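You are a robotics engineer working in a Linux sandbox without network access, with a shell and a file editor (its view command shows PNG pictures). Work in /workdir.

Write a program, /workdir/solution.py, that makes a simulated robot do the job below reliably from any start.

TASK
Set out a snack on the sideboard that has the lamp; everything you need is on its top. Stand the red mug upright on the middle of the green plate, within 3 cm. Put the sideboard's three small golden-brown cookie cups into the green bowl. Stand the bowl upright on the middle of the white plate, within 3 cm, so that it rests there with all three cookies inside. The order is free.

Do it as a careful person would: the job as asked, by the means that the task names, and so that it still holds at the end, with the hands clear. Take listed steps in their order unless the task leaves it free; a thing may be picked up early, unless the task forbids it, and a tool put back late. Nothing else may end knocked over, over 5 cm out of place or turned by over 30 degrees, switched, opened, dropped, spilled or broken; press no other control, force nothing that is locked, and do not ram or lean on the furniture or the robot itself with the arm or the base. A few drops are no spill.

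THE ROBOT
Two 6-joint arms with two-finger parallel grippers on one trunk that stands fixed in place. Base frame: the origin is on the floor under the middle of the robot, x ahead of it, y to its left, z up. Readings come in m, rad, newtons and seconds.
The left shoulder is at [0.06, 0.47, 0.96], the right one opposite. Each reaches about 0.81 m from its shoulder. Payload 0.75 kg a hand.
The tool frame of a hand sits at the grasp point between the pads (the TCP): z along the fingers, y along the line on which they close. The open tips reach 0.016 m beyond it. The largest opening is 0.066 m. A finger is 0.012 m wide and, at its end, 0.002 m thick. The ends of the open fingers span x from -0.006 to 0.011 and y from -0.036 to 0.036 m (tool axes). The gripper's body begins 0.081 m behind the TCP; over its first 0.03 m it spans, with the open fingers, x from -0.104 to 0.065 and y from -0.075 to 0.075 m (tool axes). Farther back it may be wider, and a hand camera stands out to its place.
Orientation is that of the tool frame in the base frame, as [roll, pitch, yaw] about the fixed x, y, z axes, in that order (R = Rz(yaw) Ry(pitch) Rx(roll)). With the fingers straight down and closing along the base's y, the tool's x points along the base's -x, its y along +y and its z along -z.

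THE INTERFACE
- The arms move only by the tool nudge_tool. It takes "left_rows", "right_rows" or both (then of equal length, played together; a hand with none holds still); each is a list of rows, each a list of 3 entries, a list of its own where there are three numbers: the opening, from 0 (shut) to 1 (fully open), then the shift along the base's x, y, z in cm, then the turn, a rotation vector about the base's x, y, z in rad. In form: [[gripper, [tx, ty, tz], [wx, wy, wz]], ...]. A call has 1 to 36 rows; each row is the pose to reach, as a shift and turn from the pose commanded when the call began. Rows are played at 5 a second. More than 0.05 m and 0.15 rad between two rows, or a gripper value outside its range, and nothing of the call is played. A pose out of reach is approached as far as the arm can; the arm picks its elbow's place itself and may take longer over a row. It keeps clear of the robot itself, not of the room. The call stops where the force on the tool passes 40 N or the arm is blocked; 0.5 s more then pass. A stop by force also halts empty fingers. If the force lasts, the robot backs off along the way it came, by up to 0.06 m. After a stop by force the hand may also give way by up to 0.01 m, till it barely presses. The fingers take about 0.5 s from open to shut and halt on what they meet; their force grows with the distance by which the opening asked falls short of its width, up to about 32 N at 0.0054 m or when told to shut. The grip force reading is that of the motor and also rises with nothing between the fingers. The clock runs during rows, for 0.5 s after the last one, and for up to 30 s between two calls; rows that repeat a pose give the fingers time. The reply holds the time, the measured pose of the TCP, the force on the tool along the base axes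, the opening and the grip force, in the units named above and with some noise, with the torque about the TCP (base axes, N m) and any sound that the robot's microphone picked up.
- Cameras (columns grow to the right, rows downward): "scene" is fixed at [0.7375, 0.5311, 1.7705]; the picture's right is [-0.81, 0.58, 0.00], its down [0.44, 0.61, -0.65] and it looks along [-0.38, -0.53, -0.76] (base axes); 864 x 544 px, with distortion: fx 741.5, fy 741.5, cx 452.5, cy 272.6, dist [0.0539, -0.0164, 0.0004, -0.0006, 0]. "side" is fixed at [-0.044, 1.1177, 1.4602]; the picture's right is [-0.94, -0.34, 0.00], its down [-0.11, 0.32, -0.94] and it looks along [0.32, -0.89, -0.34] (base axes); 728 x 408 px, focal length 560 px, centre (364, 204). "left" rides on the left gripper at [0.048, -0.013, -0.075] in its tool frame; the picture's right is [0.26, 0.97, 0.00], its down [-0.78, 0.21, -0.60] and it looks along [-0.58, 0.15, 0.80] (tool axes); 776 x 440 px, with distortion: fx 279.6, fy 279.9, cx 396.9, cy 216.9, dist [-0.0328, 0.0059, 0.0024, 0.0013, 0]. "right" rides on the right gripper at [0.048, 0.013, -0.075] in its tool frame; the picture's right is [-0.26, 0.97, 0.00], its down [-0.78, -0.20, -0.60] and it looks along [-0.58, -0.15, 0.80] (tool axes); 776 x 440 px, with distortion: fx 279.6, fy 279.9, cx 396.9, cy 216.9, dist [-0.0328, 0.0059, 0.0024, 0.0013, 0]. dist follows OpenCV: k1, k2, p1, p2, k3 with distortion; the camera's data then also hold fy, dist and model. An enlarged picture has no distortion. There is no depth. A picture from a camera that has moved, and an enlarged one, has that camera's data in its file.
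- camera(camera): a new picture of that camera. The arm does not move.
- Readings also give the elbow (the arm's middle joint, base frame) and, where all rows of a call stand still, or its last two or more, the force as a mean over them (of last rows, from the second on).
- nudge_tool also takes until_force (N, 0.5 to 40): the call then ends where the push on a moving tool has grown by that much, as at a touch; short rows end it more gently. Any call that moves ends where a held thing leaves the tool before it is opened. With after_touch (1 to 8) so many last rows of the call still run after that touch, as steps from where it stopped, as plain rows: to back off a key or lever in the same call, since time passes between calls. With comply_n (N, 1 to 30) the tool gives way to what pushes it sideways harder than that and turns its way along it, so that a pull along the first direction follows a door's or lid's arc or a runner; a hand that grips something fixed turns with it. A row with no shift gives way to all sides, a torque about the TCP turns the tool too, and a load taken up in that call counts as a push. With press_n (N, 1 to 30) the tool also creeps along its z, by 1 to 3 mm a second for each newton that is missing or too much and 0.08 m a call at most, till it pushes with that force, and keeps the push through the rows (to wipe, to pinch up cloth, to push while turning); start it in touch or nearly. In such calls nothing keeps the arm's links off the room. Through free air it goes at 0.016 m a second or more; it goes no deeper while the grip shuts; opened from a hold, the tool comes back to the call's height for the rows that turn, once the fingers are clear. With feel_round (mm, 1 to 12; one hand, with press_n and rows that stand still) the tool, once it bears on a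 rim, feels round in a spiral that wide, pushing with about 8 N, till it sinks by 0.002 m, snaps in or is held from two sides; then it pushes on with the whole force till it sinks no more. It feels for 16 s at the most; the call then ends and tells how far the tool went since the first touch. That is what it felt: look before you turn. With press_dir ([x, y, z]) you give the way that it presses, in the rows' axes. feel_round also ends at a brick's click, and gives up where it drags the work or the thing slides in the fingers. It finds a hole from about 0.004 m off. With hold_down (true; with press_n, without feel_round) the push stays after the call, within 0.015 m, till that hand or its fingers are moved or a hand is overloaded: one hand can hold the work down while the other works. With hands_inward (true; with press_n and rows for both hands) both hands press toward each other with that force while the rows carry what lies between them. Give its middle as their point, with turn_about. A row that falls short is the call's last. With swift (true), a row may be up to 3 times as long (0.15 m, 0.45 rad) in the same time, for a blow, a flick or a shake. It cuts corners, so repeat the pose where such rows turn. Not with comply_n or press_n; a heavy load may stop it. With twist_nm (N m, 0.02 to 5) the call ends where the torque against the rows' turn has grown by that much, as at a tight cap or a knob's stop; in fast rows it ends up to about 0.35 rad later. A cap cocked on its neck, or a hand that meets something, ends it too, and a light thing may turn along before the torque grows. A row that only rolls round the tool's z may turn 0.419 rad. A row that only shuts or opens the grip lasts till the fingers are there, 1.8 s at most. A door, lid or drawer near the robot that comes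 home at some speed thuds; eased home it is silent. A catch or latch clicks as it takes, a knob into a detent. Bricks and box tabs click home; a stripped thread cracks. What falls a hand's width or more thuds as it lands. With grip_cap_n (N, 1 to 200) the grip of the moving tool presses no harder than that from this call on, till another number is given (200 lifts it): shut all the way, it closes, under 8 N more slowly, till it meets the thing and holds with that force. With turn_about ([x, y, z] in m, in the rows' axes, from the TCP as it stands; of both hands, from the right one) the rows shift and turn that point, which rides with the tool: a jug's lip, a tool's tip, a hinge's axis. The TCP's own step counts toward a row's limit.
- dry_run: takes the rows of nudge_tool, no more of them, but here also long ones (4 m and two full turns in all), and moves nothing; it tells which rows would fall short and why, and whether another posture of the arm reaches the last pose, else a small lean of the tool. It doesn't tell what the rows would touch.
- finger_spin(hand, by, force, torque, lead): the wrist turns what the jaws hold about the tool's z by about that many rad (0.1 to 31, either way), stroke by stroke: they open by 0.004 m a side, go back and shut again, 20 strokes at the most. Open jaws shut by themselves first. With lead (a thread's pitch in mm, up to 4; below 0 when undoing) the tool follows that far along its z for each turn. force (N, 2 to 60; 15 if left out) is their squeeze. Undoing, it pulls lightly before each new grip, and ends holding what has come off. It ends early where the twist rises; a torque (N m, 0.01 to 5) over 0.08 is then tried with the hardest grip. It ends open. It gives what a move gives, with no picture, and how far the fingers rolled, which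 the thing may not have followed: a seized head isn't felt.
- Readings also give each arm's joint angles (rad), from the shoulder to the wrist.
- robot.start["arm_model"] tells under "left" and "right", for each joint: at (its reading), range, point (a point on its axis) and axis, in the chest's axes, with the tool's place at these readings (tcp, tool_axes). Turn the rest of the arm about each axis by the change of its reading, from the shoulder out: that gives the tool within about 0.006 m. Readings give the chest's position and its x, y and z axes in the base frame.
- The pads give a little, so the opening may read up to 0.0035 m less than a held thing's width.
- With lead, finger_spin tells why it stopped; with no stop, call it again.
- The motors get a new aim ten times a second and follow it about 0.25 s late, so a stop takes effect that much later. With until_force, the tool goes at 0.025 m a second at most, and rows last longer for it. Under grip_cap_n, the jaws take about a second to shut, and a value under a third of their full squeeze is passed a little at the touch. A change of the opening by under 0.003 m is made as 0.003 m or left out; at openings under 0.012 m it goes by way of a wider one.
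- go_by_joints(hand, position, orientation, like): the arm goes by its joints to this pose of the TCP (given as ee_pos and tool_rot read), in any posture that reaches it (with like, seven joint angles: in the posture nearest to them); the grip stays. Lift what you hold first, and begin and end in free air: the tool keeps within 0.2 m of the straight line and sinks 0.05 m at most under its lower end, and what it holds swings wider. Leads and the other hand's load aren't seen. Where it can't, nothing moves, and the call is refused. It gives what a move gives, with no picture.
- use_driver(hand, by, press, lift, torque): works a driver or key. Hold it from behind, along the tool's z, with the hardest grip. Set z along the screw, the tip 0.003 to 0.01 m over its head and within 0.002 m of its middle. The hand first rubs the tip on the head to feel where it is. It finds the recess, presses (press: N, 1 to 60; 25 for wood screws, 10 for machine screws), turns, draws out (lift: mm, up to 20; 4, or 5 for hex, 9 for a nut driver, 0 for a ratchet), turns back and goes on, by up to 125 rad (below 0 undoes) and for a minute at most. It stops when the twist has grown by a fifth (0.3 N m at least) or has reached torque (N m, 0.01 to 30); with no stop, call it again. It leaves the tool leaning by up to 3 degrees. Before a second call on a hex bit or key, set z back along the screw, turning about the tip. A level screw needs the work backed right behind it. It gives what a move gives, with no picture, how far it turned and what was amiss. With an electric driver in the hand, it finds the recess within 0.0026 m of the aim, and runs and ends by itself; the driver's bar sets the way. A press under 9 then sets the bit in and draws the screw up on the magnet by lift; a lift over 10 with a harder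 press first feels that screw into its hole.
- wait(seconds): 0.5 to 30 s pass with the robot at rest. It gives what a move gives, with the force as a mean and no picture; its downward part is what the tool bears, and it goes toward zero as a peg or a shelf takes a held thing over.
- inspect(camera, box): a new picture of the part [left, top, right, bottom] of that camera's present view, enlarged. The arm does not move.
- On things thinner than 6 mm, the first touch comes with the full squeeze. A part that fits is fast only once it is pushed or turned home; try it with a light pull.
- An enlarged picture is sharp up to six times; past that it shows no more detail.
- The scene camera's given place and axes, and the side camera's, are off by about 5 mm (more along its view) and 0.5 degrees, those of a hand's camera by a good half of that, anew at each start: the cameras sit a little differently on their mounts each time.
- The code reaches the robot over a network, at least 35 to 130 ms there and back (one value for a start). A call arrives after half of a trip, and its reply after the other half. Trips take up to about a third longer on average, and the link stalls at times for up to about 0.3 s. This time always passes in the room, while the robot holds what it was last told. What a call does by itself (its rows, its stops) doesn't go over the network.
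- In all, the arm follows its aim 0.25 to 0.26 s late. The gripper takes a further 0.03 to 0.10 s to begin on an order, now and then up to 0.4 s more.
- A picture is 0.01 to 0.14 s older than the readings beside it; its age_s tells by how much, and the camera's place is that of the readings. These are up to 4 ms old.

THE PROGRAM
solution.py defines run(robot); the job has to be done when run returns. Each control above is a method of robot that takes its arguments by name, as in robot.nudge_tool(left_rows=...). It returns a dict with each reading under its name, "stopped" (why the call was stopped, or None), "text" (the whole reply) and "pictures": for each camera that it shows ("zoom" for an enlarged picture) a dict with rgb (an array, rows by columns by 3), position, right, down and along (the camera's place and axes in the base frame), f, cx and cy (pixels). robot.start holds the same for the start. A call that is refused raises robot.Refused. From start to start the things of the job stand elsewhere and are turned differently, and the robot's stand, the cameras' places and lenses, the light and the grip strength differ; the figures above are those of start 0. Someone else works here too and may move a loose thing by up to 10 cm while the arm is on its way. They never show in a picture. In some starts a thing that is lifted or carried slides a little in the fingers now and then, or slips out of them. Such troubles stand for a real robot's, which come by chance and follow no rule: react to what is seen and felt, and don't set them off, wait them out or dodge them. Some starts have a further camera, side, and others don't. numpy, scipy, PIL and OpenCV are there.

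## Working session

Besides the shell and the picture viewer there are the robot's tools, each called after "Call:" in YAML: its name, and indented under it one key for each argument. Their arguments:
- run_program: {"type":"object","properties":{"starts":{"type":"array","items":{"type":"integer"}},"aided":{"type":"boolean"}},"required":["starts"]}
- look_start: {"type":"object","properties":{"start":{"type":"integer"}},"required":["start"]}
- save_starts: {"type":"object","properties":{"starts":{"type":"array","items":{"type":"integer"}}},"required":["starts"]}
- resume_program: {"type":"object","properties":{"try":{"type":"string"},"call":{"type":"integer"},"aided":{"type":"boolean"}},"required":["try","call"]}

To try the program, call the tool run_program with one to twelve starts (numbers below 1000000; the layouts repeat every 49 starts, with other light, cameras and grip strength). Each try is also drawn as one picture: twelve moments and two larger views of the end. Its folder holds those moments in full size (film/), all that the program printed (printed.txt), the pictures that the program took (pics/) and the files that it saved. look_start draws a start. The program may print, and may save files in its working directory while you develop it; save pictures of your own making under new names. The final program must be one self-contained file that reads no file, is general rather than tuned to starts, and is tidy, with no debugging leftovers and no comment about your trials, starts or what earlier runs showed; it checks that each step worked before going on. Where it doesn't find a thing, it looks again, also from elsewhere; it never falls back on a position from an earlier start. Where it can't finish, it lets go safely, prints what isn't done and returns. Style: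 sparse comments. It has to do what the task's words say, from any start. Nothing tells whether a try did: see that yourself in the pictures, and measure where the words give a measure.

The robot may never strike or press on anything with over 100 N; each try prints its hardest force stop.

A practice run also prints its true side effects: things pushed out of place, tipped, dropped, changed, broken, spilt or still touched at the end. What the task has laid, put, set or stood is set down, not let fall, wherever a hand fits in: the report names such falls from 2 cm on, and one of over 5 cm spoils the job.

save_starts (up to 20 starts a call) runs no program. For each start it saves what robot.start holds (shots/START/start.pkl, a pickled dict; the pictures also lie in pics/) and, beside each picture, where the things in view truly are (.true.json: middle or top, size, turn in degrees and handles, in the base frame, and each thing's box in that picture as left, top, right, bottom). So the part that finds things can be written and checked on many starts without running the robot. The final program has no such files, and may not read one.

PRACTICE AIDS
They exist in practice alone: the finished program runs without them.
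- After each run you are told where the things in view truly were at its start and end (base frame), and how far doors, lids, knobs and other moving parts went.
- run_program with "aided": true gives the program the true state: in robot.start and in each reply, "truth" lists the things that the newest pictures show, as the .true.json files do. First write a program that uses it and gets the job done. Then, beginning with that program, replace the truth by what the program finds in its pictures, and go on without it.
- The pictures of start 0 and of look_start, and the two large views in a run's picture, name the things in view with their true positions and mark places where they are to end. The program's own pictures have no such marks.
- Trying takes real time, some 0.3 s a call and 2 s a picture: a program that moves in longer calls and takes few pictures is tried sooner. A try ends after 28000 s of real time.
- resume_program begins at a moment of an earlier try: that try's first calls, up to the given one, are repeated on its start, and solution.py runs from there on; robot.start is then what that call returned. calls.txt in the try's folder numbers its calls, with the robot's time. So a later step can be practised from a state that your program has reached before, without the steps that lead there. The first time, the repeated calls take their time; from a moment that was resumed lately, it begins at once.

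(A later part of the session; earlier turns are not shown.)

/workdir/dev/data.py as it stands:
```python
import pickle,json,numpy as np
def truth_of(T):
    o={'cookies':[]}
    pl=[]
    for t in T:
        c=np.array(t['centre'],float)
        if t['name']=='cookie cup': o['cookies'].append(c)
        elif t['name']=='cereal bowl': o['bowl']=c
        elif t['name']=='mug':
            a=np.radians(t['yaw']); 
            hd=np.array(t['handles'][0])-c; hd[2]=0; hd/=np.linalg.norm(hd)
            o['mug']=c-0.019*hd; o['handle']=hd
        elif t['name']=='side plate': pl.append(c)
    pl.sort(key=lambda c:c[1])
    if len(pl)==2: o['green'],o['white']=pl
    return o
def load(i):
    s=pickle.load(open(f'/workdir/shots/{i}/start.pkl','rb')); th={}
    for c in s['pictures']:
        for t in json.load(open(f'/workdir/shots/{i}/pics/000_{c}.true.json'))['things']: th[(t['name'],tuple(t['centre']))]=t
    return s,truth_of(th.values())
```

```bash
cd /workdir; cat src/d_job.py; cat dev/wrap.py
```

```text
# ---------------------------------------------------------------- the job

class Job:
    def __init__(self, robot):
        self.robot = robot
        self.arms = {name: Arm(robot, name) for name in ("left", "right")}
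        self.scene = robot.start["pictures"]["scene"]
        self.things, self.cookies, self.misses = {}, [], []
        self.placed, self.content = 0, np.zeros((0, 3))
        self.votes = np.zeros(48)
        self.bias_samples, self.obscured = [], set()
        self.stale, self.uncounted = True, False
        self.setbacks = (Trouble, robot.Refused, ValueError)

    @property
    def bias(self):
        """How far the hands' cameras place things from where the scene camera does."""
        return np.median(self.bias_samples, 0) if self.bias_samples else np.zeros(3)

    @property
    def counted(self):
        return min(3, int(len(self.content) / 125 + 0.5))

    @property
    def filled(self):
        return min(self.placed, self.counted)

    @property
    def handle(self):
        return spokes(48)[np.argmax(self.votes)] * (self.votes.max() > 0)

    def known(self, kind):
        if kind not in self.things:
            raise Trouble(f"the {NAMES[kind]} is not to be seen")
        return self.things[kind]

    def others(self, thing):
        return [other for other in list(self.things.values()) + self.cookies if apart(other.rim, thing.rim) > 0.02]

    def standing(self, kind, point):
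        """An upright thing at this point, on the top or on a plate."""
        plates = [thing for name, thing in self.things.items() if name in PLATES.values() and kind in PLATES]
        floor = TOP + PLATE_FLOOR * any(apart(plate.rim, point) < 0.08 for plate in plates)
        return Thing(kind, at_height(point, floor + RIMS[kind][1]))

    # ------------------------------------------------------------ looking

    def rest(self, arm):
        """Parks an arm where it hides least from the scene camera."""
        def hidden(pose):
            view = View(self.scene)
            arm.hide(view, *pose)
            return round(np.isnan(view.read("pale", grid([0.27, -0.3], [0.7, 0.45], 0.02, TOP + 0.03))).mean(), 2)

        yaws = (-0.65, -1.05, -1.45) if arm.name == "left" else (0.65, 0.0, -0.6, 1.05, 1.45)
        poses = [(at_height(arm.shoulder + 0.26 * heading(yaw), TOP + 0.19), hand_frame(yaw, 0)) for yaw in yaws]
        position, frame = min(poses, key=hidden)
        if np.linalg.norm(position - arm.position) > 0.03:
            arm.travel(position, frame)

    def hand(self, name):
        """That arm, with the other one out of its way."""
        self.rest(self.arms["right" if name == "left" else "left"])
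        return self.arms[name]

    def scene_view(self, around=None, size=0.0):
        if around is None:
            picture = self.robot.camera(camera="scene")["pictures"]["scene"]
        else:
            wide = View(self.scene, self.bias)
            limit = np.array(wide.hidden.shape[::-1])
            half = np.minimum(wide.pixels(size, around) * np.array([1.3, 1.0]), limit / 2)
            middle = np.clip(wide.project(around), half, limit - half)
            box = np.array([middle - half, middle + half]).astype(int).ravel().tolist()
            picture = self.robot.inspect(camera="scene", box=box)["pictures"]["zoom"]
        view = View(picture, self.bias)
        for arm in self.arms.values():
            arm.hide(view, arm.position, arm.frame)
        return view

    def sweep(self):
        """Views of the top from the hands' cameras, one place after another."""
        for name, x, y in LOOKOUTS:
            arm, position = self.hand(name), np.array([x, y, TOP + 0.21])
            arm.opening = 1.0
            arm.travel(position, hand_frame(arm.toward(position), 0))
            yield arm.view()

    def hide_vessels(self, view, kinds):
        for kind in kinds:
            if kind in PLATES and kind in self.things:
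                view.hide_hull(self.things[kind].hull())

    def spot_things(self, view, found, enlarge):
        """Adds to found whichever of the bowl, the mug and the plates this view shows."""
        for kind in ("bowl", "mug", "green", "white"):
            if kind in found:
                continue
            self.hide_vessels(view, found)
            guesses = find_rims(view, kind)[:3]
            if kind in self.things:
                guesses.insert(int(bool(guesses) and guesses[0].trust > 0.7), self.things[kind])
            for guess in guesses:
                close = self.scene_view(guess.middle, guess.radius + 0.05) if enlarge else view
                self.hide_vessels(close, found)
                seen = best_fit(close, self.standing(kind, guess.rim), 0.025, levelled=True)
                if seen:
                    seen.scene = seen.rim - self.bias if enlarge else None
                    self.things[kind] = seen
                    found.append(kind)
                    break

    def survey(self):
        for arm in self.arms.values():
            self.rest(arm)
        found = []
        self.spot_things(self.scene_view(), found, True)
        for view in self.sweep() if len(found) < 4 else ():
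            self.spot_things(view, found, False)
            if len(found) == 4:
                break
        self.things = {kind: self.things[kind] for kind in found}
        self.stale = False

    def search_cookies(self):
        for view in self.sweep():
            self.hide_vessels(view, PLATES)
            for guess in find_rims(view, "cookie", least=0.6):
                cookie = best_fit(view, guess, 0.008, levelled=True)
                if cookie and all(apart(cookie.rim, known.rim) > 0.04 for known in self.cookies) and sum(
                        apart(cookie.rim, miss.rim) < 0.035 for miss in self.misses) < 2:
                    self.cookies.append(cookie)
            del self.cookies[3 - self.filled:]
            if self.cookies:
                return True
        return False

    def look_closely(self, arm, thing, within, view=None):
        view = view or arm.view()
        if thing.kind == "cookie":
            self.hide_vessels(view, ["bowl"])
        standing = self.standing(thing.kind, thing.rim)
        seen = best_fit(view, standing, within)
        if not seen:
            raise Trouble(f"the {NAMES[thing.kind]} is not where it was")
        if thing.scene is not None and apart(seen.rim, thing.scene) < 0.035:
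            self.bias_samples.append(at_height(seen.rim - thing.scene, 0))
        if thing.kind == "mug":
            self.votes += handle_votes(view, seen)
        if thing.kind == "bowl" and arm.opening == 1:
            self.content = contents(view, seen)
        # Most of a seen change in height comes from the wrist's play.
        level = standing.rim[2] + np.clip(0.4 * (seen.rim[2] - standing.rim[2]), -0.005, 0.005)
        if thing.kind == "cookie":
            return Thing("cookie", view.at_level(seen.rim, level))
        self.things[thing.kind] = Thing(thing.kind, at_height(seen.rim, level), trust=seen.trust)
        return self.things[thing.kind]

    def look_into_bowl(self):
        arm, bowl = self.hand("left"), self.known("bowl")
        yaw = arm.toward(bowl.rim)
        above = at_height(bowl.rim - 0.07 * heading(yaw), TOP + 0.16)
        arm.opening = 1.0
        arm.travel(above - 0.06 * arm.least_tilt(above) * heading(yaw), hand_frame(yaw, 0.05))
        self.look_closely(arm, bowl, 0.11)
        self.uncounted = False

    def crowding(self, spots, size):
        """Roughly the share of cookie round these spots of the bowl."""
        near = np.exp(-(apart(self.content, np.asarray(spots)[..., None, :]) / size) ** 2)
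        return near.sum(-1) * 0.004 ** 2 / (np.pi * size ** 2)

    # ------------------------------------------------------------ handling

    def reach_for(self, arm, thing, plan, opening, near):
        """Brings the open fingers round a thing; plan gives the grasp's offset from its rim, and the tool's axes."""
        arm.opening = opening
        for _ in range(4):
            offset, frame = plan(thing)
            arm.travel(thing.rim + offset - 0.085 * frame[:, 2], frame)
            before, thing = thing, self.look_closely(arm, thing, 0.11)
            if np.linalg.norm(thing.rim + plan(thing)[0] - before.rim - offset) > 0.035:
                continue
            for _ in range(3):
                arm.move(thing.rim + offset - near * frame[:, 2], frame, 0.06)
                thing = self.look_closely(arm, thing, 0.02)
                if np.abs((thing.rim + offset - arm.position) @ frame[:, :2]).max() < 0.005:
                    arm.slide_in(thing.rim + offset, frame)
                    return thing
        raise Trouble(f"the hand could not be lined up with the {NAMES[thing.kind]}")

    def cookie_grasp(self, cookie):
        arm = self.arms["left"]
        tilt = np.clip(arm.least_tilt(at_height(self.known("bowl").rim, TOP + 0.08)), 0.1, 0.35)

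        def frame(swing):
            return arm.eased(cookie.rim + 0.03 * UP, hand_frame(arm.toward(cookie.rim) + swing, tilt))

        def cost(swing):
            points = cookie.rim + 0.007 * UP + hand_points(WIDEST) @ frame(swing).T
            return 0.003 * abs(swing) - min(clearance(points, self.others(cookie)), 0.015)

        best = frame(min(np.linspace(-1.6, 1.6, 17), key=cost))
        return 0.007 * UP - best @ PAD, best

    def cookie_place(self, yaw, tilt):
        """A free spot in the bowl, from its middle; the height at which a cookie meets the bowl there; tool axes."""
        if len(self.content) < 20:
            return -0.011 * heading(yaw), 0.011, hand_frame(yaw, tilt)

        def cost(choice):
            angle, swing = choice
            spot = 0.035 * heading(yaw + angle)
            fingers = spot - 0.02 * UP + hand_points(0.058)[:16] @ hand_frame(yaw + swing, tilt).T
            scrape = max(np.linalg.norm(fingers[fingers[:, 2] < 0], axis=1).max() - 0.064, 0)
            crowd = self.crowding(spot, 0.02) + 0.4 * self.crowding(fingers[[0, 1, 8, 9]], 0.008).mean()
            return crowd + 40 * scrape + 0.25 * abs(abs(angle) - 0.85) + 0.1 * abs(swing)

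        angle, swing = min(itertools.product(np.linspace(-3, 3, 31), np.linspace(-1, 1, 9)), key=cost)
        return 0.035 * heading(yaw + angle), 0.024, hand_frame(yaw + swing, tilt)

    def put_cookie(self, arm):
        bowl = self.known("bowl")
        cookie = min(self.cookies, key=lambda cookie: apart(cookie.rim, bowl.rim))
        self.misses.append(cookie)
        cookie = self.reach_for(arm, cookie, self.cookie_grasp, 1.0, 0.035)
        held = arm.take(cookie, 4, (0.028, 0.058), 0.3)
        self.cookies = [other for other in self.cookies if apart(other.rim, cookie.rim) > 0.035]
        self.misses.pop()
        hang, tilt = arm.position[2] - TOP, np.arccos(-arm.frame[2, 2])
        for _ in range(3):
            yaw = arm.toward(bowl.rim)
            arm.travel(at_height(bowl.rim - 0.04 * heading(yaw), TOP + 0.125), hand_frame(yaw, tilt), TOP + 0.125)
            view = arm.view()
            view.hide_balls([arm.position + arm.frame @ held], 0.029)
            before, bowl = bowl, self.look_closely(arm, bowl, 0.11, view)
            if apart(before.rim, bowl.rim) < 0.03:
                break
        spot, floor, frame = self.cookie_place(yaw, tilt)
        spot, rest = bowl.rim + spot - frame @ held, self.standing("bowl", bowl.rim).foot[2] + floor + hang
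        arm.move(at_height(spot, TOP + 0.118), frame)
        arm.move(at_height(spot, rest + 0.03), frame, 0.05)
        arm.move(at_height(spot, rest + 0.014), frame, 0.04)
        arm.lower(rest - 0.001, 0.004)
        self.placed += 1
        arm.release()
        self.look_into_bowl()

    def bowl_grasp(self, bowl):
        arm = self.arms["left"]

        def grasp(swing):
            yaw = arm.toward(bowl.rim) + swing
            frame = arm.eased(bowl.rim - 0.068 * heading(yaw), hand_frame(yaw, 0.42, np.pi / 2))
            return -0.068 * heading(yaw) - 0.016 * UP - frame @ PAD, frame

        def cost(swing):
            offset, frame = grasp(swing)
            room = clearance(bowl.rim + offset + hand_points(0.03) @ frame.T, self.others(bowl))
            return self.crowding(0.72 * offset, 0.012) + 0.25 * abs(swing) - 60 * min(room, 0.015)

        return grasp(min(np.linspace(-0.8, 0.8, 9), key=cost))

    def mug_grasp(self, mug):
        arm = self.arms["right"]
        tilt = max(0.35, arm.least_tilt(at_height(self.known("green").rim, TOP + 0.115)))
        yaw = arm.toward(mug.rim)
        side = heading(yaw + np.pi / 2)
        if self.handle @ side > 0.6:
            side = -side
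        frame = hand_frame(yaw, tilt)
        return 0.037 * side - 0.014 * UP - frame @ PAD, frame

    def check_carried(self, arm, gripped):
        """The vessel as it hangs in the fingers; one that has slid far is to be set down where it is."""
        if gripped.kind == "mug":
            thing = find_held(arm.view(fingers=()), gripped, arm.position)
            slid = thing.trust < 0.4 or thing.tilt > 0.28 or (gripped.middle - thing.middle)[2] > 0.016
        else:
            thing, slid = gripped, abs(arm.gap - arm.held_gap) > 0.0015
        if slid:
            arm.taken = at_height(arm.position, arm.taken[0][2]), arm.frame
            raise Trouble(f"the {thing.kind} slid in the fingers")
        return thing

    def sight_held(self, arm, guess, plate):
        """The foot of the held vessel and its plate, from one picture where that can be."""
        view = self.scene_view(plate.rim + 0.03 * UP, 0.21)
        thing = best_fit(view, guess, 0.03, levelled=True) or guess
        view.hide_hull(thing.hull())
        slope = (thing.axis - guess.axis)[:2] @ (arm.position - thing.rim)[:2]
        foot = view.at_level(thing.rim, guess.rim[2] + slope) + thing.foot - thing.rim
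        if guess.kind == "mug":
            foot = (foot + guess.foot) / 2 if apart(foot, guess.foot) < 0.02 else guess.foot
        seen = best_fit(view, plate, 0.11, levelled=True)
        if not seen:
            view = arm.view()
            view.hide_hull(guess.hull())
            seen = best_fit(view, plate, 0.11, levelled=True)
            seen = seen if seen and seen.trust > 0.8 else None
        # A plate that the last survey found again after such a miss is only hidden by the arm.
        if not seen and plate.kind not in self.obscured:
            self.obscured.add(plate.kind)
            raise Trouble(f"the {NAMES[plate.kind]} is not to be seen")
        return foot, seen or plate

    def stand_on_plate(self, arm, kind, plan):
        plate = self.known(PLATES[kind])
        self.votes[:] *= kind != "mug"
        thing = self.reach_for(arm, self.known(kind), plan, 0.44, 0.042)
        held, axis = arm.take(thing, 200, (0.003, 0.02), 3.0), UP @ arm.frame

        def carried():
            return self.check_carried(arm, Thing(kind, arm.position + arm.frame @ held, arm.frame @ axis))

        rest = arm.position[2] + TOP + PLATE_FLOOR - self.standing(kind, thing.rim).foot[2]
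        spin = turn((arm.toward(plate.rim) - bearing(arm.frame[:, 2])) * UP)
        frame, handle = spin @ arm.frame, spin @ self.handle * (kind == "mug")
        arm.move(at_height(arm.position, rest + 0.03))
        thing = carried()
        height = np.clip(arm.position[2] + TOP + 0.038 - thing.bottom, rest + 0.033, rest + 0.055)
        for _ in range(3):
            arm.travel(at_height(plate.rim - frame @ held, height), frame, height)
            before, (foot, plate) = plate, self.sight_held(arm, carried(), plate)
            if apart(before.rim, plate.rim) < 0.04:
                break
        target = arm.position + plate.rim - foot - 0.008 * handle
        arm.move(at_height(target, height - 0.013), frame, 0.04)
        arm.move(at_height(target, rest + 0.008), frame, 0.04)
        arm.lower(rest - 0.01, 0.008)
        self.things.update({kind: self.standing(kind, plate.rim), plate.kind: plate})
        if kind == "mug":
            self.votes = spokes(48) @ handle
        arm.release()

    # ------------------------------------------------------------ the plan

    def done(self, goal):
        if goal == "cookies":
            return self.filled == 3
        if goal not in self.things or PLATES[goal] not in self.things:
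            return False
        thing, plate = self.things[goal], self.things[PLATES[goal]]
        bulk = thing.middle + 0.019 * self.handle * (goal == "mug")
        return apart(thing.middle, plate.rim) < 0.022 and apart(bulk, plate.rim) < 0.025 and thing.tilt < 0.15

    def take_stock(self):
        for arm in self.arms.values():
            arm.put_back()
        if self.stale:
            self.survey()
        if self.uncounted:
            self.look_into_bowl()

    def advance(self, goal):
        """Takes one step toward a goal; False where there is none to take."""
        if goal == "bowl":
            self.stand_on_plate(self.hand("left"), "bowl", self.bowl_grasp)
            self.look_into_bowl()
        elif goal == "mug":
            self.stand_on_plate(self.hand("right"), "mug", self.mug_grasp)
        elif self.cookies or self.search_cookies():
            self.put_cookie(self.hand("left"))
        else:
            self.placed, self.stale = max(self.placed, self.counted), True
            return False
        self.stale = goal != "cookies" or self.done(goal)
        return True

    def pursue(self, goal):
        for _ in range(7 if goal == "cookies" else 4):
            try:
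                self.take_stock()
                if self.done(goal) or not self.advance(goal):
                    return
            except self.setbacks as trouble:
                print(f"Looking again: {trouble}.")
                self.cookies, self.stale, self.uncounted = [], True, goal != "mug"

    def finish(self):
        for arm in self.arms.values():
            try:
                arm.put_back()
                self.rest(arm)
                if self.stale and arm.name == "right":
                    self.survey()
            except self.setbacks:
                arm.grip(max(arm.opening, 0.88 if arm.held_gap > 0.025 else 0.42))
        for goal, wording in GOALS.items():
            if not self.done(goal):
                print(f"Not done: {wording}.")


def run(robot):
    job = Job(robot)
    for goal in 2 * list(GOALS):
        job.pursue(goal)
    job.finish()


# ================= dev logging
import pickle as _pk, time as _time, traceback as _tb
import builtins as _b
_OUT=open('log.txt','w')
def print(*a,**k):
    _b.print(*a,file=_OUT,flush=True)
    if a and not str(a[0]).startswith(' ') and 'SURVEY' not in str(a[0]): _b.print(f"@{_S['n']}",*[str(x)[:400] for x in a])
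_LOG=[]; _S={'n':0,'T':None,'prev':{}, 't':0}
def _f(v,k=1000): return '['+' '.join(f'{x*k:.0f}' for x in np.ravel(v))+']'
def _true(kind,near=None):
    T=_S['T'] or []
    nm={'cookie':'cookie cup','bowl':'cereal bowl','mug':'mug'}.get(kind,'side plate'); o=[]
    for t in T:
        if t['name']!=nm: continue
        c=np.array(t['centre'],float)
        if kind=='mug' and t.get('handles'):
            h=np.array(t['handles'][0])-c; h[2]=0; c=c-0.019*unit(h)
        c[2]+={'cookie':0.004,'bowl':0.034,'mug':0.047}.get(kind,0.009); o.append((c,t['tilt']))
    if near is not None and o: return min(o,key=lambda x:apart(x[0],near))
    return o
def _err(th):
    t=_true(th.kind,th.rim)
    return f"{th.kind}{_f(th.rim)} tr{th.trust:.2f} tl{np.degrees(th.tilt):.0f}"+(f" e{_f(th.rim-t[0])}/{t[1]}" if t else '')
class _Proxy:
    def __init__(s,r): s._r=r; s.start=r.start; s.Refused=r.Refused; _S['T']=r.start.get('truth')
    def __getattr__(s,name):
        fn=getattr(s._r,name)
        def call(**kw):
            r=fn(**kw); _S['n']+=1; _S['t']=r.get('time_s',_S['t'])
            if r.get('truth'):
                old=_S['T'] or []; _S['T']=r['truth']
                for t in r['truth']:
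                    if t['name'] not in('cookie cup','cereal bowl','mug','side plate'): continue
                    same=[o for o in old if o['name']==t['name']]
                    if not same: continue
                    o=min(same,key=lambda o:np.linalg.norm(np.subtract(o['centre'],t['centre'])))
                    d=np.linalg.norm(np.subtract(o['centre'],t['centre']))
                    if d>0.006 or abs(o['tilt']-t['tilt'])>8: print(f"      ~{_S['n']} {t['name']} {_f(t['centre'])} tilt {t['tilt']} d{d*1000:.0f}")
            if r.get('stopped'): print(f"!!STOP",r['stopped'][:150])
            for k in r:
                if 'sound' in k and r[k]: print(f"!!SOUND",r[k])
            _LOG.append((_S['n'],name,kw,{k:v for k,v in r.items() if k!='pictures'}))
            return r
        return call
def _wrap(cls,name,after):
    fn=getattr(cls,name)
    def w(self,*a,**k):
        o=fn(self,*a,**k); after(self,o,*a,**k); return o
    setattr(cls,name,w)
_wrap(Arm,'move',lambda s,o,p,*a,**k: print(f"   {_S['n']} {_S['t']:.0f}s {s.name[0]} mv{_f(p)} e{_f(s.position-p)} F{_f(s.reading('contact_force'),1)} g{s.gap*1000:.1f}"))
_wrap(Arm,'grip',lambda s,o,*a,**k: print(f"  {_S['n']} grip {a} g{s.gap*1000:.1f} f{s.reading('gripper_force')} at{_f(s.position)}"))
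_wrap(Arm,'lower',lambda s,o,*a,**k: print(f"  {_S['n']} lower {_f(a)} {o} at{_f(s.position)}"))
def _viewlog(s,o,*a,**k): _LOG.append((_S['n'],'view',{},dict(hand=s.name,p=s.position,R=s.frame,gap=s.gap,mount=s.mount,mt=s.mount_trust,load=s.load)))
_wrap(Arm,'view',_viewlog)
_wrap(Job,'look_closely',lambda s,o,arm,*a,**k: print(f"  {_S['n']} look {_err(o)} mt{arm.mount_trust:.2f}"+(f" handle{_f(s.handle[:2],100)} v{s.votes.max():.2f}" if o.kind=='mug' else '')))
_wrap(Job,'survey',lambda s,o,*a,**k: print(f"{_S['n']} SURVEY bias{_f(s.bias[:2])} "+' | '.join(_err(t) for t in list(s.things.values())+s.cookies)))
_wrap(Job,'look_into_bowl',lambda s,o,*a,**k: print(f"  {_S['n']} content {len(s.content)} filled {s.filled}"))
_bf=best_fit
def best_fit(view,g,within,levelled=False):
    o=_bf(view,g,within,levelled)
    _LOG.append((_S['n'],'fit',{},dict(kind=g.kind,guess=g.rim.copy(),axis=g.axis.copy(),within=within,levelled=levelled,origin=view.origin.copy(),hidden=np.packbits(view.hidden>0),out=None if o is None else (o.rim.copy(),o.axis.copy(),o.trust))))
    if levelled or o is None: print(f"  {_S['n']} fit {g.kind}{_f(g.rim)} ->",_err(o) if o else None)
    return o
_wrap(Job,'sight_held',lambda s,o,arm,g,*a,**k: print(f"  held guess foot{_f(g.foot)} used foot{_f(o[0])} plate{_f(o[1].rim)}"))
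_fh=find_held
def find_held(view,mug,pinch):
    o=_fh(view,mug,pinch); print(f"  {_S['n']} tracked {_err(o)} drop {(mug.middle-o.middle)[2]*1000:.0f} bottom {(o.bottom-TOP)*1000:.0f}"); return o
_tk=Arm.take
def _tk2(self,thing,*a):
    o=_tk(self,thing,*a); _LOG.append((_S['n'],'took',{},dict(kind=thing.kind,rim=thing.rim.copy(),p=self.position,R=self.frame))); return o
Arm.take=_tk2
_wrap(Job,'search_cookies',lambda s,o,*a,**k: print(f"{_S['n']} SURVEY cookies "+' | '.join(_err(t) for t in s.cookies)))
_wrap(Job,'cookie_place',lambda s,o,yaw,*a,**k: print(f"  place ang {wrap(bearing(o[0])-yaw):.2f} swing {wrap(bearing(o[2][:,2])-yaw):.2f} crowd {s.crowding(o[0],0.02):.2f}"))
_wrap(Job,'stand_on_plate',lambda s,o,*a,**k: print(f"  handle {_f(s.handle,100)}"))
_run=run
def run(robot):
    t0=_time.time()
    try: _run(_Proxy(robot))
    except Exception: _tb.print_exc(); print('CRASH',_tb.format_exc()[-900:])
    finally:
        import gzip as _gz
        _pk.dump(_LOG,_gz.open('log.pkl.gz','wb'))
    print(f"END {_S['n']} calls {_S['t']:.0f}s real {_time.time()-t0:.0f}")
```

```bash
cd /workdir; ls runs/014_start38; grep -v ' mv\[' runs/014_start38/log.txt | cut -c1-200 | head -120
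```

```text
calls.txt
film
film.png
log.pkl.gz
log.txt
pics
printed.txt
solution.py
  4 fit bowl[344 132 968] -> bowl[346 132 968] tr0.99 tl1 e[-3 -1 -0]/0
  5 fit mug[310 -75 994] -> mug[310 -79 994] tr0.93 tl1 e[-1 -3 0]/0
  6 fit green[544 -32 919] -> green[545 -34 919] tr1.00 tl0 e[-5 1 0]/0
  7 fit white[556 172 920] -> white[554 170 920] tr1.00 tl1 e[-6 0 0]/1
7 SURVEY bias[0 0] bowl[346 132 968] tr0.99 tl1 e[-3 -1 -0]/0 | mug[310 -79 994] tr0.93 tl1 e[-1 -3 0]/0 | green[545 -34 919] tr1.00 tl0 e[-5 1 0]/0 | white[554 170 920] tr1.00 tl1 e[-6 0 0]/1
  9 fit cookie[288 276 924] -> cookie[287 276 924] tr1.00 tl0 e[-4 5 0]/0
  9 fit cookie[384 388 924] -> cookie[385 386 924] tr1.00 tl0 e[-7 11 -1]/0
9 SURVEY cookies cookie[287 276 924] tr1.00 tl0 e[-4 5 0]/0 | cookie[385 386 924] tr1.00 tl0 e[-7 11 -1]/0
  12 look cookie[292 275 922] tr1.00 tl0 e[1 4 -2]/0 mt0.97
  14 look cookie[291 274 923] tr1.00 tl0 e[0 3 -1]/0 mt0.97
  16 grip (0, 4) g43.8 f4.7 at[292 272 926]
      ~17 cookie cup [292 269 1022] tilt 1 d102
      ~18 cookie cup [318 161 1018] tilt 0 d111
  19 look bowl[350 138 968] tr1.00 tl0 e[1 5 -0]/0 mt0.97
  place ang -3.14 swing 0.00 crowd 0.00
      ~20 cookie cup [343 144 1011] tilt 0 d31
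      ~21 cookie cup [339 144 961] tilt 0 d50
      ~22 cookie cup [341 142 944] tilt 0 d17
  26 lower [936 4] False at[343 144 934]
  27 grip (0.88,) g57.7 f0.1 at[344 144 932]
  31 look bowl[351 140 967] tr0.99 tl0 e[2 7 -1]/0 mt0.97
  31 content 142 filled 1
  34 look cookie[393 377 924] tr1.00 tl0 e[1 2 -1]/0 mt0.97
  36 look cookie[392 376 924] tr1.00 tl0 e[0 1 -1]/0 mt0.97
  38 grip (0, 4) g44.4 f4.5 at[394 374 929]
      ~39 cookie cup [392 373 1020] tilt 1 d99
      ~40 cookie cup [320 170 1015] tilt 0 d94
  41 look bowl[350 138 968] tr1.00 tl0 e[1 5 -0]/0 mt0.97
  place ang -0.80 swing -0.75 crowd 0.03
      ~42 cookie cup [345 100 1008] tilt 0 d75
      ~43 cookie cup [345 104 977] tilt 0 d31
      ~44 cookie cup [344 101 958] tilt 1 d19
  48 lower [952 4] False at[345 101 950]
      ~49 cookie cup [348 105 939] tilt 15 d7
  49 grip (0.88,) g58.3 f0.1 at[344 100 950]
  53 look bowl[351 139 967] tr1.00 tl0 e[2 6 -1]/0 mt0.97
  53 content 288 filled 2
  57 fit cookie[336 -180 924] -> None
  61 fit cookie[312 452 924] -> cookie[312 450 924] tr1.00 tl0 e[-5 5 0]/0
61 SURVEY cookies cookie[312 450 924] tr1.00 tl0 e[-5 5 0]/0
  64 look cookie[317 446 923] tr1.00 tl0 e[0 1 -1]/0 mt0.97
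  66 look cookie[317 446 923] tr1.00 tl0 e[0 1 -1]/0 mt0.97
  68 grip (0, 4) g43.2 f3.0 at[320 447 927]
      ~69 cookie cup [319 446 1020] tilt 1 d100
      ~70 cookie cup [321 169 1016] tilt 1 d92
  71 look bowl[350 138 968] tr1.00 tl0 e[1 5 -0]/0 mt0.97
  place ang 1.00 swing 1.00 crowd 0.11
      ~72 cookie cup [384 143 1010] tilt 1 d68
      ~73 cookie cup [381 143 973] tilt 1 d37
      ~74 cookie cup [383 141 958] tilt 1 d15
  79 lower [950 4] False at[387 144 947]
  80 grip (0.88,) g58.0 f0.1 at[387 144 945]
  84 look bowl[353 140 967] tr1.00 tl0 e[3 7 -1]/0 mt0.97
  84 content 409 filled 3
  87 fit bowl[348 140 968] -> bowl[351 138 968] tr0.98 tl1 e[1 5 -0]/0
  88 fit mug[310 -70 994] -> mug[315 -73 994] tr0.89 tl1 e[4 3 0]/0
  89 fit green[548 -28 919] -> green[549 -28 919] tr1.00 tl0 e[-1 7 0]/0
  90 fit white[560 176 920] -> white[559 176 920] tr1.00 tl1 e[-1 6 0]/1
90 SURVEY bias[4 6] bowl[351 138 968] tr0.98 tl1 e[1 5 -0]/0 | mug[315 -73 994] tr0.89 tl1 e[4 3 0]/0 | green[549 -28 919] tr1.00 tl0 e[-1 7 0]/0 | white[559 176 920] tr1.00 tl1 e[-1 6 0]/1
  93 look bowl[350 138 967] tr0.98 tl0 e[0 5 -1]/0 mt0.97
  95 look bowl[350 137 966] tr1.00 tl0 e[0 4 -2]/0 mt0.97
      ~97 cookie cup [342 105 942] tilt 12 d8
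  97 grip (0, 200) g9.9 f23.0 at[356 204 947]
      ~98 cookie cup [340 146 967] tilt 3 d38
      ~98 cereal bowl [349 131 974] tilt 3 d39
      ~98 cookie cup [345 103 980] tilt 12 d38
      ~98 cookie cup [380 134 981] tilt 9 d39
      ~99 cookie cup [539 166 967] tilt 2 d163
      ~99 cereal bowl [556 169 973] tilt 2 d210
      ~99 cookie cup [580 153 980] tilt 11 d201
      ~99 cookie cup [567 198 979] tilt 7 d198
  100 fit bowl[556 175 1004] -> bowl[558 175 1004] tr1.00 tl1 e[1 6 -3]/2
  100 fit white[559 176 920] -> white[558 176 920] tr0.98 tl1 e[-2 6 0]/1
  held guess foot[556 174 936] used foot[557 174 938] plate[558 176 920]
      ~101 cookie cup [538 172 952] tilt 1 d16
      ~101 cereal bowl [555 174 959] tilt 1 d15
      ~101 cookie cup [579 159 965] tilt 11 d16
      ~101 cookie cup [566 204 965] tilt 8 d15
      ~102 cookie cup [540 167 942] tilt 1 d11
      ~102 cereal bowl [557 170 948] tilt 1 d12
      ~102 cookie cup [581 154 955] tilt 11 d11
      ~102 cookie cup [567 199 954] tilt 8 d12
  107 lower [943 8] True at[501 208 952]
  108 grip (0.42,) g27.5 f0.0 at[501 208 952]
  handle [0 0 0]
  112 look bowl[563 172 974] tr1.00 tl0 e[2 5 -1]/1 mt0.97
  112 content 411 filled 3
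  115 fit bowl[563 172 974] -> bowl[560 172 974] tr0.97 tl0 e[-1 5 -1]/1
  116 fit mug[310 -70 994] -> mug[314 -73 994] tr0.93 tl1 e[3 3 0]/0
  117 fit green[548 -28 919] -> green[549 -28 919] tr1.00 tl0 e[-1 7 0]/0
  118 fit white[556 176 920] -> white[557 175 920] tr1.00 tl0 e[-3 5 0]/1
118 SURVEY bias[3 6] bowl[560 172 974] tr0.97 tl0 e[-1 5 -1]/1 | mug[314 -73 994] tr0.93 tl1 e[3 3 0]/0 | green[549 -28 919] tr1.00 tl0 e[-1 7 0]/0 | white[557 175 920] tr1.00 tl0 e[-3 5 0]/1
  120 look mug[311 -88 993] tr0.78 tl0 e[0 -12 -1]/0 mt0.83 handle[-13 -99] v0.20
  122 look mug[323 -79 990] tr0.69 tl0 e[12 -3 -4]/0 mt0.83 handle[-13 -99] v0.45
  124 look mug[319 -83 993] tr0.64 tl0 e[8 -7 -1]/0 mt0.83 handle[-13 -99] v0.80
  126 grip (0, 200) g9.6 f22.9 at[291 -60 980]
      ~127 mug [315 -90 987] tilt 4 d39
  128 tracked mug[320 -83 1030] tr0.81 tl3 e[6 -12 -4]/4 drop 2 bottom 35
      ~129 mug [539 -40 986] tilt 6 d230
  130 tracked mug[547 -32 1030] tr0.66 tl4 e[4 -11 -3]/6 drop 2 bottom 33
  131 fit mug[547 -32 1030] -> mug[548 -21 1030] tr0.94 tl4 e[4 -0 -4]/6
  131 fit green[549 -28 919] -> green[548 -28 919] tr1.00 tl0 e[-2 7 0]/0
  held guess foot[551 -26 936] used foot[551 -21 936] plate[548 -28 919]
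      ~132 mug [540 -40 978] tilt 4 d9
      ~133 mug [537 -40 962] tilt 3 d16
  138 lower [976 8] True at[526 2 987]
      ~139 mug [542 -29 954] tilt 1 d10
  139 grip (0.42,) g27.8 f0.2 at[524 2 985]
  handle [-38 -92 0]
  143 fit bowl[560 172 974] -> bowl[559 173 974] tr0.98 tl1 e[-2 6 -1]/1
  144 fit mug[540 -10 1000] -> mug[535 -7 1000] tr0.96 tl1 e[1 5 -1]/0
  145 fit green[548 -28 919] -> green[548 -29 919] tr0.96 tl0 e[-2 6 0]/0
  146 fit white[556 176 920] -> white[556 175 920] tr1.00 tl0 e[-4 5 0]/1
146 SURVEY bias[3 5] bowl[559 173 974] tr0.98 tl1 e[-2 6 -1]/1 | mug[535 -7 1000] tr0.96 tl1 e[1 5 -1]/0 | green[548 -29 919] tr0.96 tl0 e[-2 6 0]/0 | white[556 175 920] tr1.00 tl0 e[-4 5 0]/1
  148 look mug[536 -21 999] tr0.83 tl0 e[2 -9 -2]/0 mt0.83 handle[13 -99] v0.23
  150 look mug[538 -20 999] tr0.83 tl0 e[4 -9 -2]/0 mt0.83 handle[13 -99] v0.53
  152 grip (0, 200) g8.7 f23.4 at[515 8 989]
      ~153 mug [537 -29 987] tilt 2 d32
  154 tracked mug[539 -19 1029] tr0.80 tl2 e[5 -9 -5]/2 drop 2 bottom 34
      ~155 mug [546 -40 988] tilt 3 d14
```

```bash
cd /workdir; grep tracked runs/014*/log.txt | cut -c1-160; for r in runs/013* runs/014*; do echo $r $(grep -h ' content ' $r/log.txt | awk '{print $3}'); done
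```

```text
runs/014_start37/log.txt:  137 tracked mug[301 -163 1037] tr0.71 tl5 e[-4 1 -4]/7 drop 0 bottom 40
runs/014_start37/log.txt:  139 tracked mug[556 -133 1031] tr0.86 tl6 e[-0 0 -4]/8 drop 0 bottom 34
runs/014_start38/log.txt:  128 tracked mug[320 -83 1030] tr0.81 tl3 e[6 -12 -4]/4 drop 2 bottom 35
runs/014_start38/log.txt:  130 tracked mug[547 -32 1030] tr0.66 tl4 e[4 -11 -3]/6 drop 2 bottom 33
runs/014_start38/log.txt:  154 tracked mug[539 -19 1029] tr0.80 tl2 e[5 -9 -5]/2 drop 2 bottom 34
runs/014_start38/log.txt:  156 tracked mug[548 -31 1031] tr0.71 tl2 e[5 -10 -4]/3 drop 2 bottom 35
runs/014_start39/log.txt:  119 tracked mug[406 -181 1030] tr0.75 tl3 e[4 -8 -2]/3 drop 3 bottom 35
runs/014_start39/log.txt:  121 tracked mug[547 -143 1033] tr0.82 tl4 e[3 -8 -1]/4 drop 3 bottom 37
runs/014_start49/log.txt:  138 tracked mug[395 -124 1040] tr0.75 tl11 e[-9 -4 -2]/10 drop -2 bottom 41
runs/014_start49/log.txt:  140 tracked mug[602 -188 1036] tr0.78 tl13 e[-8 -4 -1]/11 drop -2 bottom 37
runs/014_start50/log.txt:  119 tracked mug[396 -146 1033] tr0.76 tl3 e[-2 -6 -4]/5 drop -1 bottom 37
runs/014_start50/log.txt:  121 tracked mug[600 -188 1030] tr0.86 tl4 e[-2 -5 -4]/6 drop -1 bottom 34
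runs/014_start51/log.txt:  137 tracked mug[355 -178 1035] tr0.69 tl4 e[-1 -5 -5]/6 drop -0 bottom 39
runs/014_start51/log.txt:  139 tracked mug[549 -154 1031] tr0.82 tl5 e[-2 -3 -5]/6 drop -0 bottom 35
runs/014_start52/log.txt:  122 tracked mug[369 -173 1033] tr0.71 tl3 e[-8 -9 -6]/7 drop 2 bottom 37
runs/014_start52/log.txt:  124 tracked mug[549 -137 1033] tr0.80 tl4 e[-7 -7 -6]/7 drop 2 bottom 37
runs/014_start53/log.txt:  125 tracked mug[396 -225 1032] tr0.72 tl2 e[7 -7 -0]/6 drop 4 bottom 36
runs/014_start53/log.txt:  127 tracked mug[600 -182 1029] tr0.74 tl3 e[5 -7 0]/7 drop 4 bottom 33
runs/014_start54/log.txt:  116 tracked mug[328 -102 1038] tr0.78 tl3 e[0 -6 -2]/3 drop 1 bottom 42
runs/014_start54/log.txt:  118 tracked mug[510 -149 1035] tr0.82 tl1 e[2 -4 -3]/2 drop 2 bottom 40
runs/014_start55/log.txt:  118 tracked mug[396 -145 1039] tr0.62 tl6 e[3 7 3]/4 drop -5 bottom 42
runs/014_start55/log.txt:  120 tracked mug[596 -133 1031] tr0.79 tl7 e[-2 5 3]/5 drop -5 bottom 33
runs/014_start56/log.txt:  119 tracked mug[405 -149 1040] tr0.72 tl3 e[5 -3 1]/4 drop 2 bottom 44
runs/014_start56/log.txt:  121 tracked mug[548 -142 1032] tr0.84 tl3 e[3 -2 1]/4 drop 2 bottom 36
runs/014_start57/log.txt:  121 tracked mug[370 -133 1039] tr0.72 tl3 e[0 -2 -3]/2 drop 1 bottom 43
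runs/014_start57/log.txt:  123 tracked mug[562 -120 1030] tr0.83 tl4 e[0 -2 -3]/2 drop 1 bottom 34
runs/013_start13 139 277 416 438
runs/013_start15 129 282 382 392
runs/013_start17 152 316 428 456
runs/013_start28 148 224 365 386
runs/013_start29 148 291 429 415
runs/013_start30 156 281 435 439
runs/013_start31 136 288 426 430
runs/013_start32 129 259 427 449
runs/013_start33 156 337 449 467
runs/013_start34 137 247 414 401
runs/013_start35 136 263 423 422
runs/013_start36 143 291 438 309
runs/014_start37 1 168 289 395 413
runs/014_start38 142 288 409 411
runs/014_start39 141 287 427 428
runs/014_start49 146 149 302 429 388
runs/014_start50 155 270 390 355
runs/014_start51 144 284 293 404 409
runs/014_start52 143 299 408 394
runs/014_start53 139 272 413 422
runs/014_start54 147 282 410 399
runs/014_start55 149 281 398 420
runs/014_start56 146 264 409 401
runs/014_start57 142 302 427 399
```

```bash
cd /workdir; grep -v ' mv\[' runs/014_start38/log.txt | cut -c1-200 | tail -22; cat runs/014_start38/printed.txt | tail -30; cat dev/lib.py | head -60; ls dev
```

```text
146 SURVEY bias[3 5] bowl[559 173 974] tr0.98 tl1 e[-2 6 -1]/1 | mug[535 -7 1000] tr0.96 tl1 e[1 5 -1]/0 | green[548 -29 919] tr0.96 tl0 e[-2 6 0]/0 | white[556 175 920] tr1.00 tl0 e[-4 5 0]/1
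  148 look mug[536 -21 999] tr0.83 tl0 e[2 -9 -2]/0 mt0.83 handle[13 -99] v0.23
  150 look mug[538 -20 999] tr0.83 tl0 e[4 -9 -2]/0 mt0.83 handle[13 -99] v0.53
  152 grip (0, 200) g8.7 f23.4 at[515 8 989]
      ~153 mug [537 -29 987] tilt 2 d32
  154 tracked mug[539 -19 1029] tr0.80 tl2 e[5 -9 -5]/2 drop 2 bottom 34
      ~155 mug [546 -40 988] tilt 3 d14
  156 tracked mug[548 -31 1031] tr0.71 tl2 e[5 -10 -4]/3 drop 2 bottom 35
  157 fit mug[548 -31 1031] -> mug[548 -27 1031] tr0.97 tl1 e[5 -4 -4]/3
  157 fit green[548 -29 919] -> green[548 -35 919] tr1.00 tl0 e[-2 -0 0]/0
  held guess foot[549 -27 937] used foot[548 -26 937] plate[548 -35 919]
      ~158 mug [544 -43 976] tilt 2 d12
      ~159 mug [545 -42 965] tilt 2 d11
  164 lower [979 8] True at[526 -1 989]
  165 grip (0.42,) g27.5 f0.0 at[526 -1 987]
  handle [13 -99 0]
  169 fit bowl[559 173 974] -> bowl[559 166 974] tr0.97 tl1 e[-2 -1 -1]/1
  170 fit mug[545 -25 1000] -> mug[540 -22 1000] tr1.00 tl1 e[1 -3 -1]/0
  171 fit green[548 -32 919] -> green[549 -35 919] tr0.98 tl0 e[-1 -0 0]/0
  172 fit white[556 168 920] -> white[557 168 920] tr1.00 tl0 e[-3 -2 0]/1
172 SURVEY bias[3 -1] bowl[559 166 974] tr0.97 tl1 e[-2 -1 -1]/1 | mug[540 -22 1000] tr1.00 tl1 e[1 -3 -1]/0 | green[549 -35 919] tr0.98 tl0 e[-1 -0 0]/0 | white[557 168 920] tr1.00 tl0 e[-3 -2 0]/1
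END 172 calls 242s real 454
@172 END 172 calls 242s real 454
import sys,glob,warnings
warnings.simplefilter('ignore')
src=''.join(open(f).read() for f in sorted(glob.glob('/workdir/src/*.py')))
exec(compile(src,'sol','exec'),globals())
from data import load,truth_of
np.set_printoptions(precision=1,suppress=True,linewidth=220)
def pose(r,h): return np.array(r[h+'_ee_pos']), Rotation.from_euler('xyz',r[h+'_tool_rot']).as_matrix()
def draw(im,view,t,col=(255,255,0)):
    out=spokes(60)@turn(unit(np.cross(UP,t.axis))*t.tilt).T
    uv=view.project(outline(t.kind,t.rim,t.axis,view.origin)[0])
    cv2.polylines(im,[(uv*16).astype(np.int32)],True,col,1,cv2.LINE_AA,4)
def tile(ims,cols,out='/workdir/dev/t.png',w=580):
    ims=[cv2.resize(i,(w,int(w*i.shape[0]/i.shape[1])),interpolation=cv2.INTER_AREA) for i in ims]
    H=max(i.shape[0] for i in ims); ims=[np.pad(i,((0,H-i.shape[0]),(0,0),(0,0))) for i in ims]
    while len(ims)%cols: ims.append(ims[0]*0)
    cv2.imwrite(out,np.vstack([np.hstack(ims[i:i+cols]) for i in range(0,len(ims),cols)]))
import pickle,json,os
def logof(d):
    import gzip
    return pickle.load(gzip.open(d+'/log.pkl.gz','rb') if os.path.exists(d+'/log.pkl.gz') else open(d+'/log.pkl','rb'))
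def shots(run):
    """yields dicts: n, cam, pic, info (hand view), truth (list), last reading"""
    d=glob.glob(f'/workdir/runs/{run}*')[0] if not str(run).startswith('/') else run
    L=logof(d); files=[f for f in sorted(glob.glob(d+'/pics/*.png'),key=lambda f:int(os.path.basename(f).split('_')[0])) if not os.path.basename(f).startswith('000')]
    k=0; last=None; out=[]
    for j,(n,name,kw,r) in enumerate(L):
        if name=='nudge_tool': last=r
        if name in('camera','inspect'):
            f=files[k]; k+=1
            info=L[j+1][3] if j+1<len(L) and L[j+1][1]=='view' else None
            out.append(dict(n=n,cam=kw['camera'],file=f,info=info,truth=r.get('truth'),last=last,run=os.path.basename(d),fits=[e[3] for e in L if e[1]=='fit' and e[0]==n]))
    return out
def picture(s):
    p=json.load(open(s['file'][:-4]+'.json')); p['rgb']=cv2.imread(s['file'])[:,:,::-1]; return p
def view_of(s):
    p=picture(s); i=s['info']
    if i is None: return View(p)
    v=View(p,i['R']@i['mount'])
    for side in (-1,1):
        for part in FINGER_PARTS: v.hide_hull(i['p']+on_finger(part,side,i['gap'])@i['R'].T)
    return v
def bgr(s,txt=''):
    im=cv2.imread(s['file']); cv2.putText(im,f"{s['run'][:3]}:{s['n']} {txt}",(5,25),0,0.8,(0,255,255),2); return im
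def true_things(s,name):
    return [t for t in s['truth'] if t['name']==name]

def view_for(s,f):
    v=View(picture(s)); v.origin=f['origin']; v.hidden=np.unpackbits(f['hidden'])[:v.hidden.size].reshape(v.hidden.shape).copy(); return v
an1.py
an2.py
ck.pkl
ck.py
data.py
dbg.py
exp_mug.py
exp_slide.py
gaps.py
held.pkl
kin.py
lib.py
ov.py
reg.py
s0.png
s1.png
sheet.py
show.py
slides.py
t.png
t1.py
t10.py
t11.py
t12.py
t13.py
t14.py
t15.py
t16.py
t17.py
t18.py
t19.py
t2.png
t2.py
t20.py
t21.py
t22.py
t3.py
t4.py
t5.py
t6.py
t7.py
t8.py
t9.py
t_cam.py
t_geo.py
t_mount.py
t_mount2.py
t_mount3.py
t_mug.py
t_scene.py
tile.py
wrap.py
```

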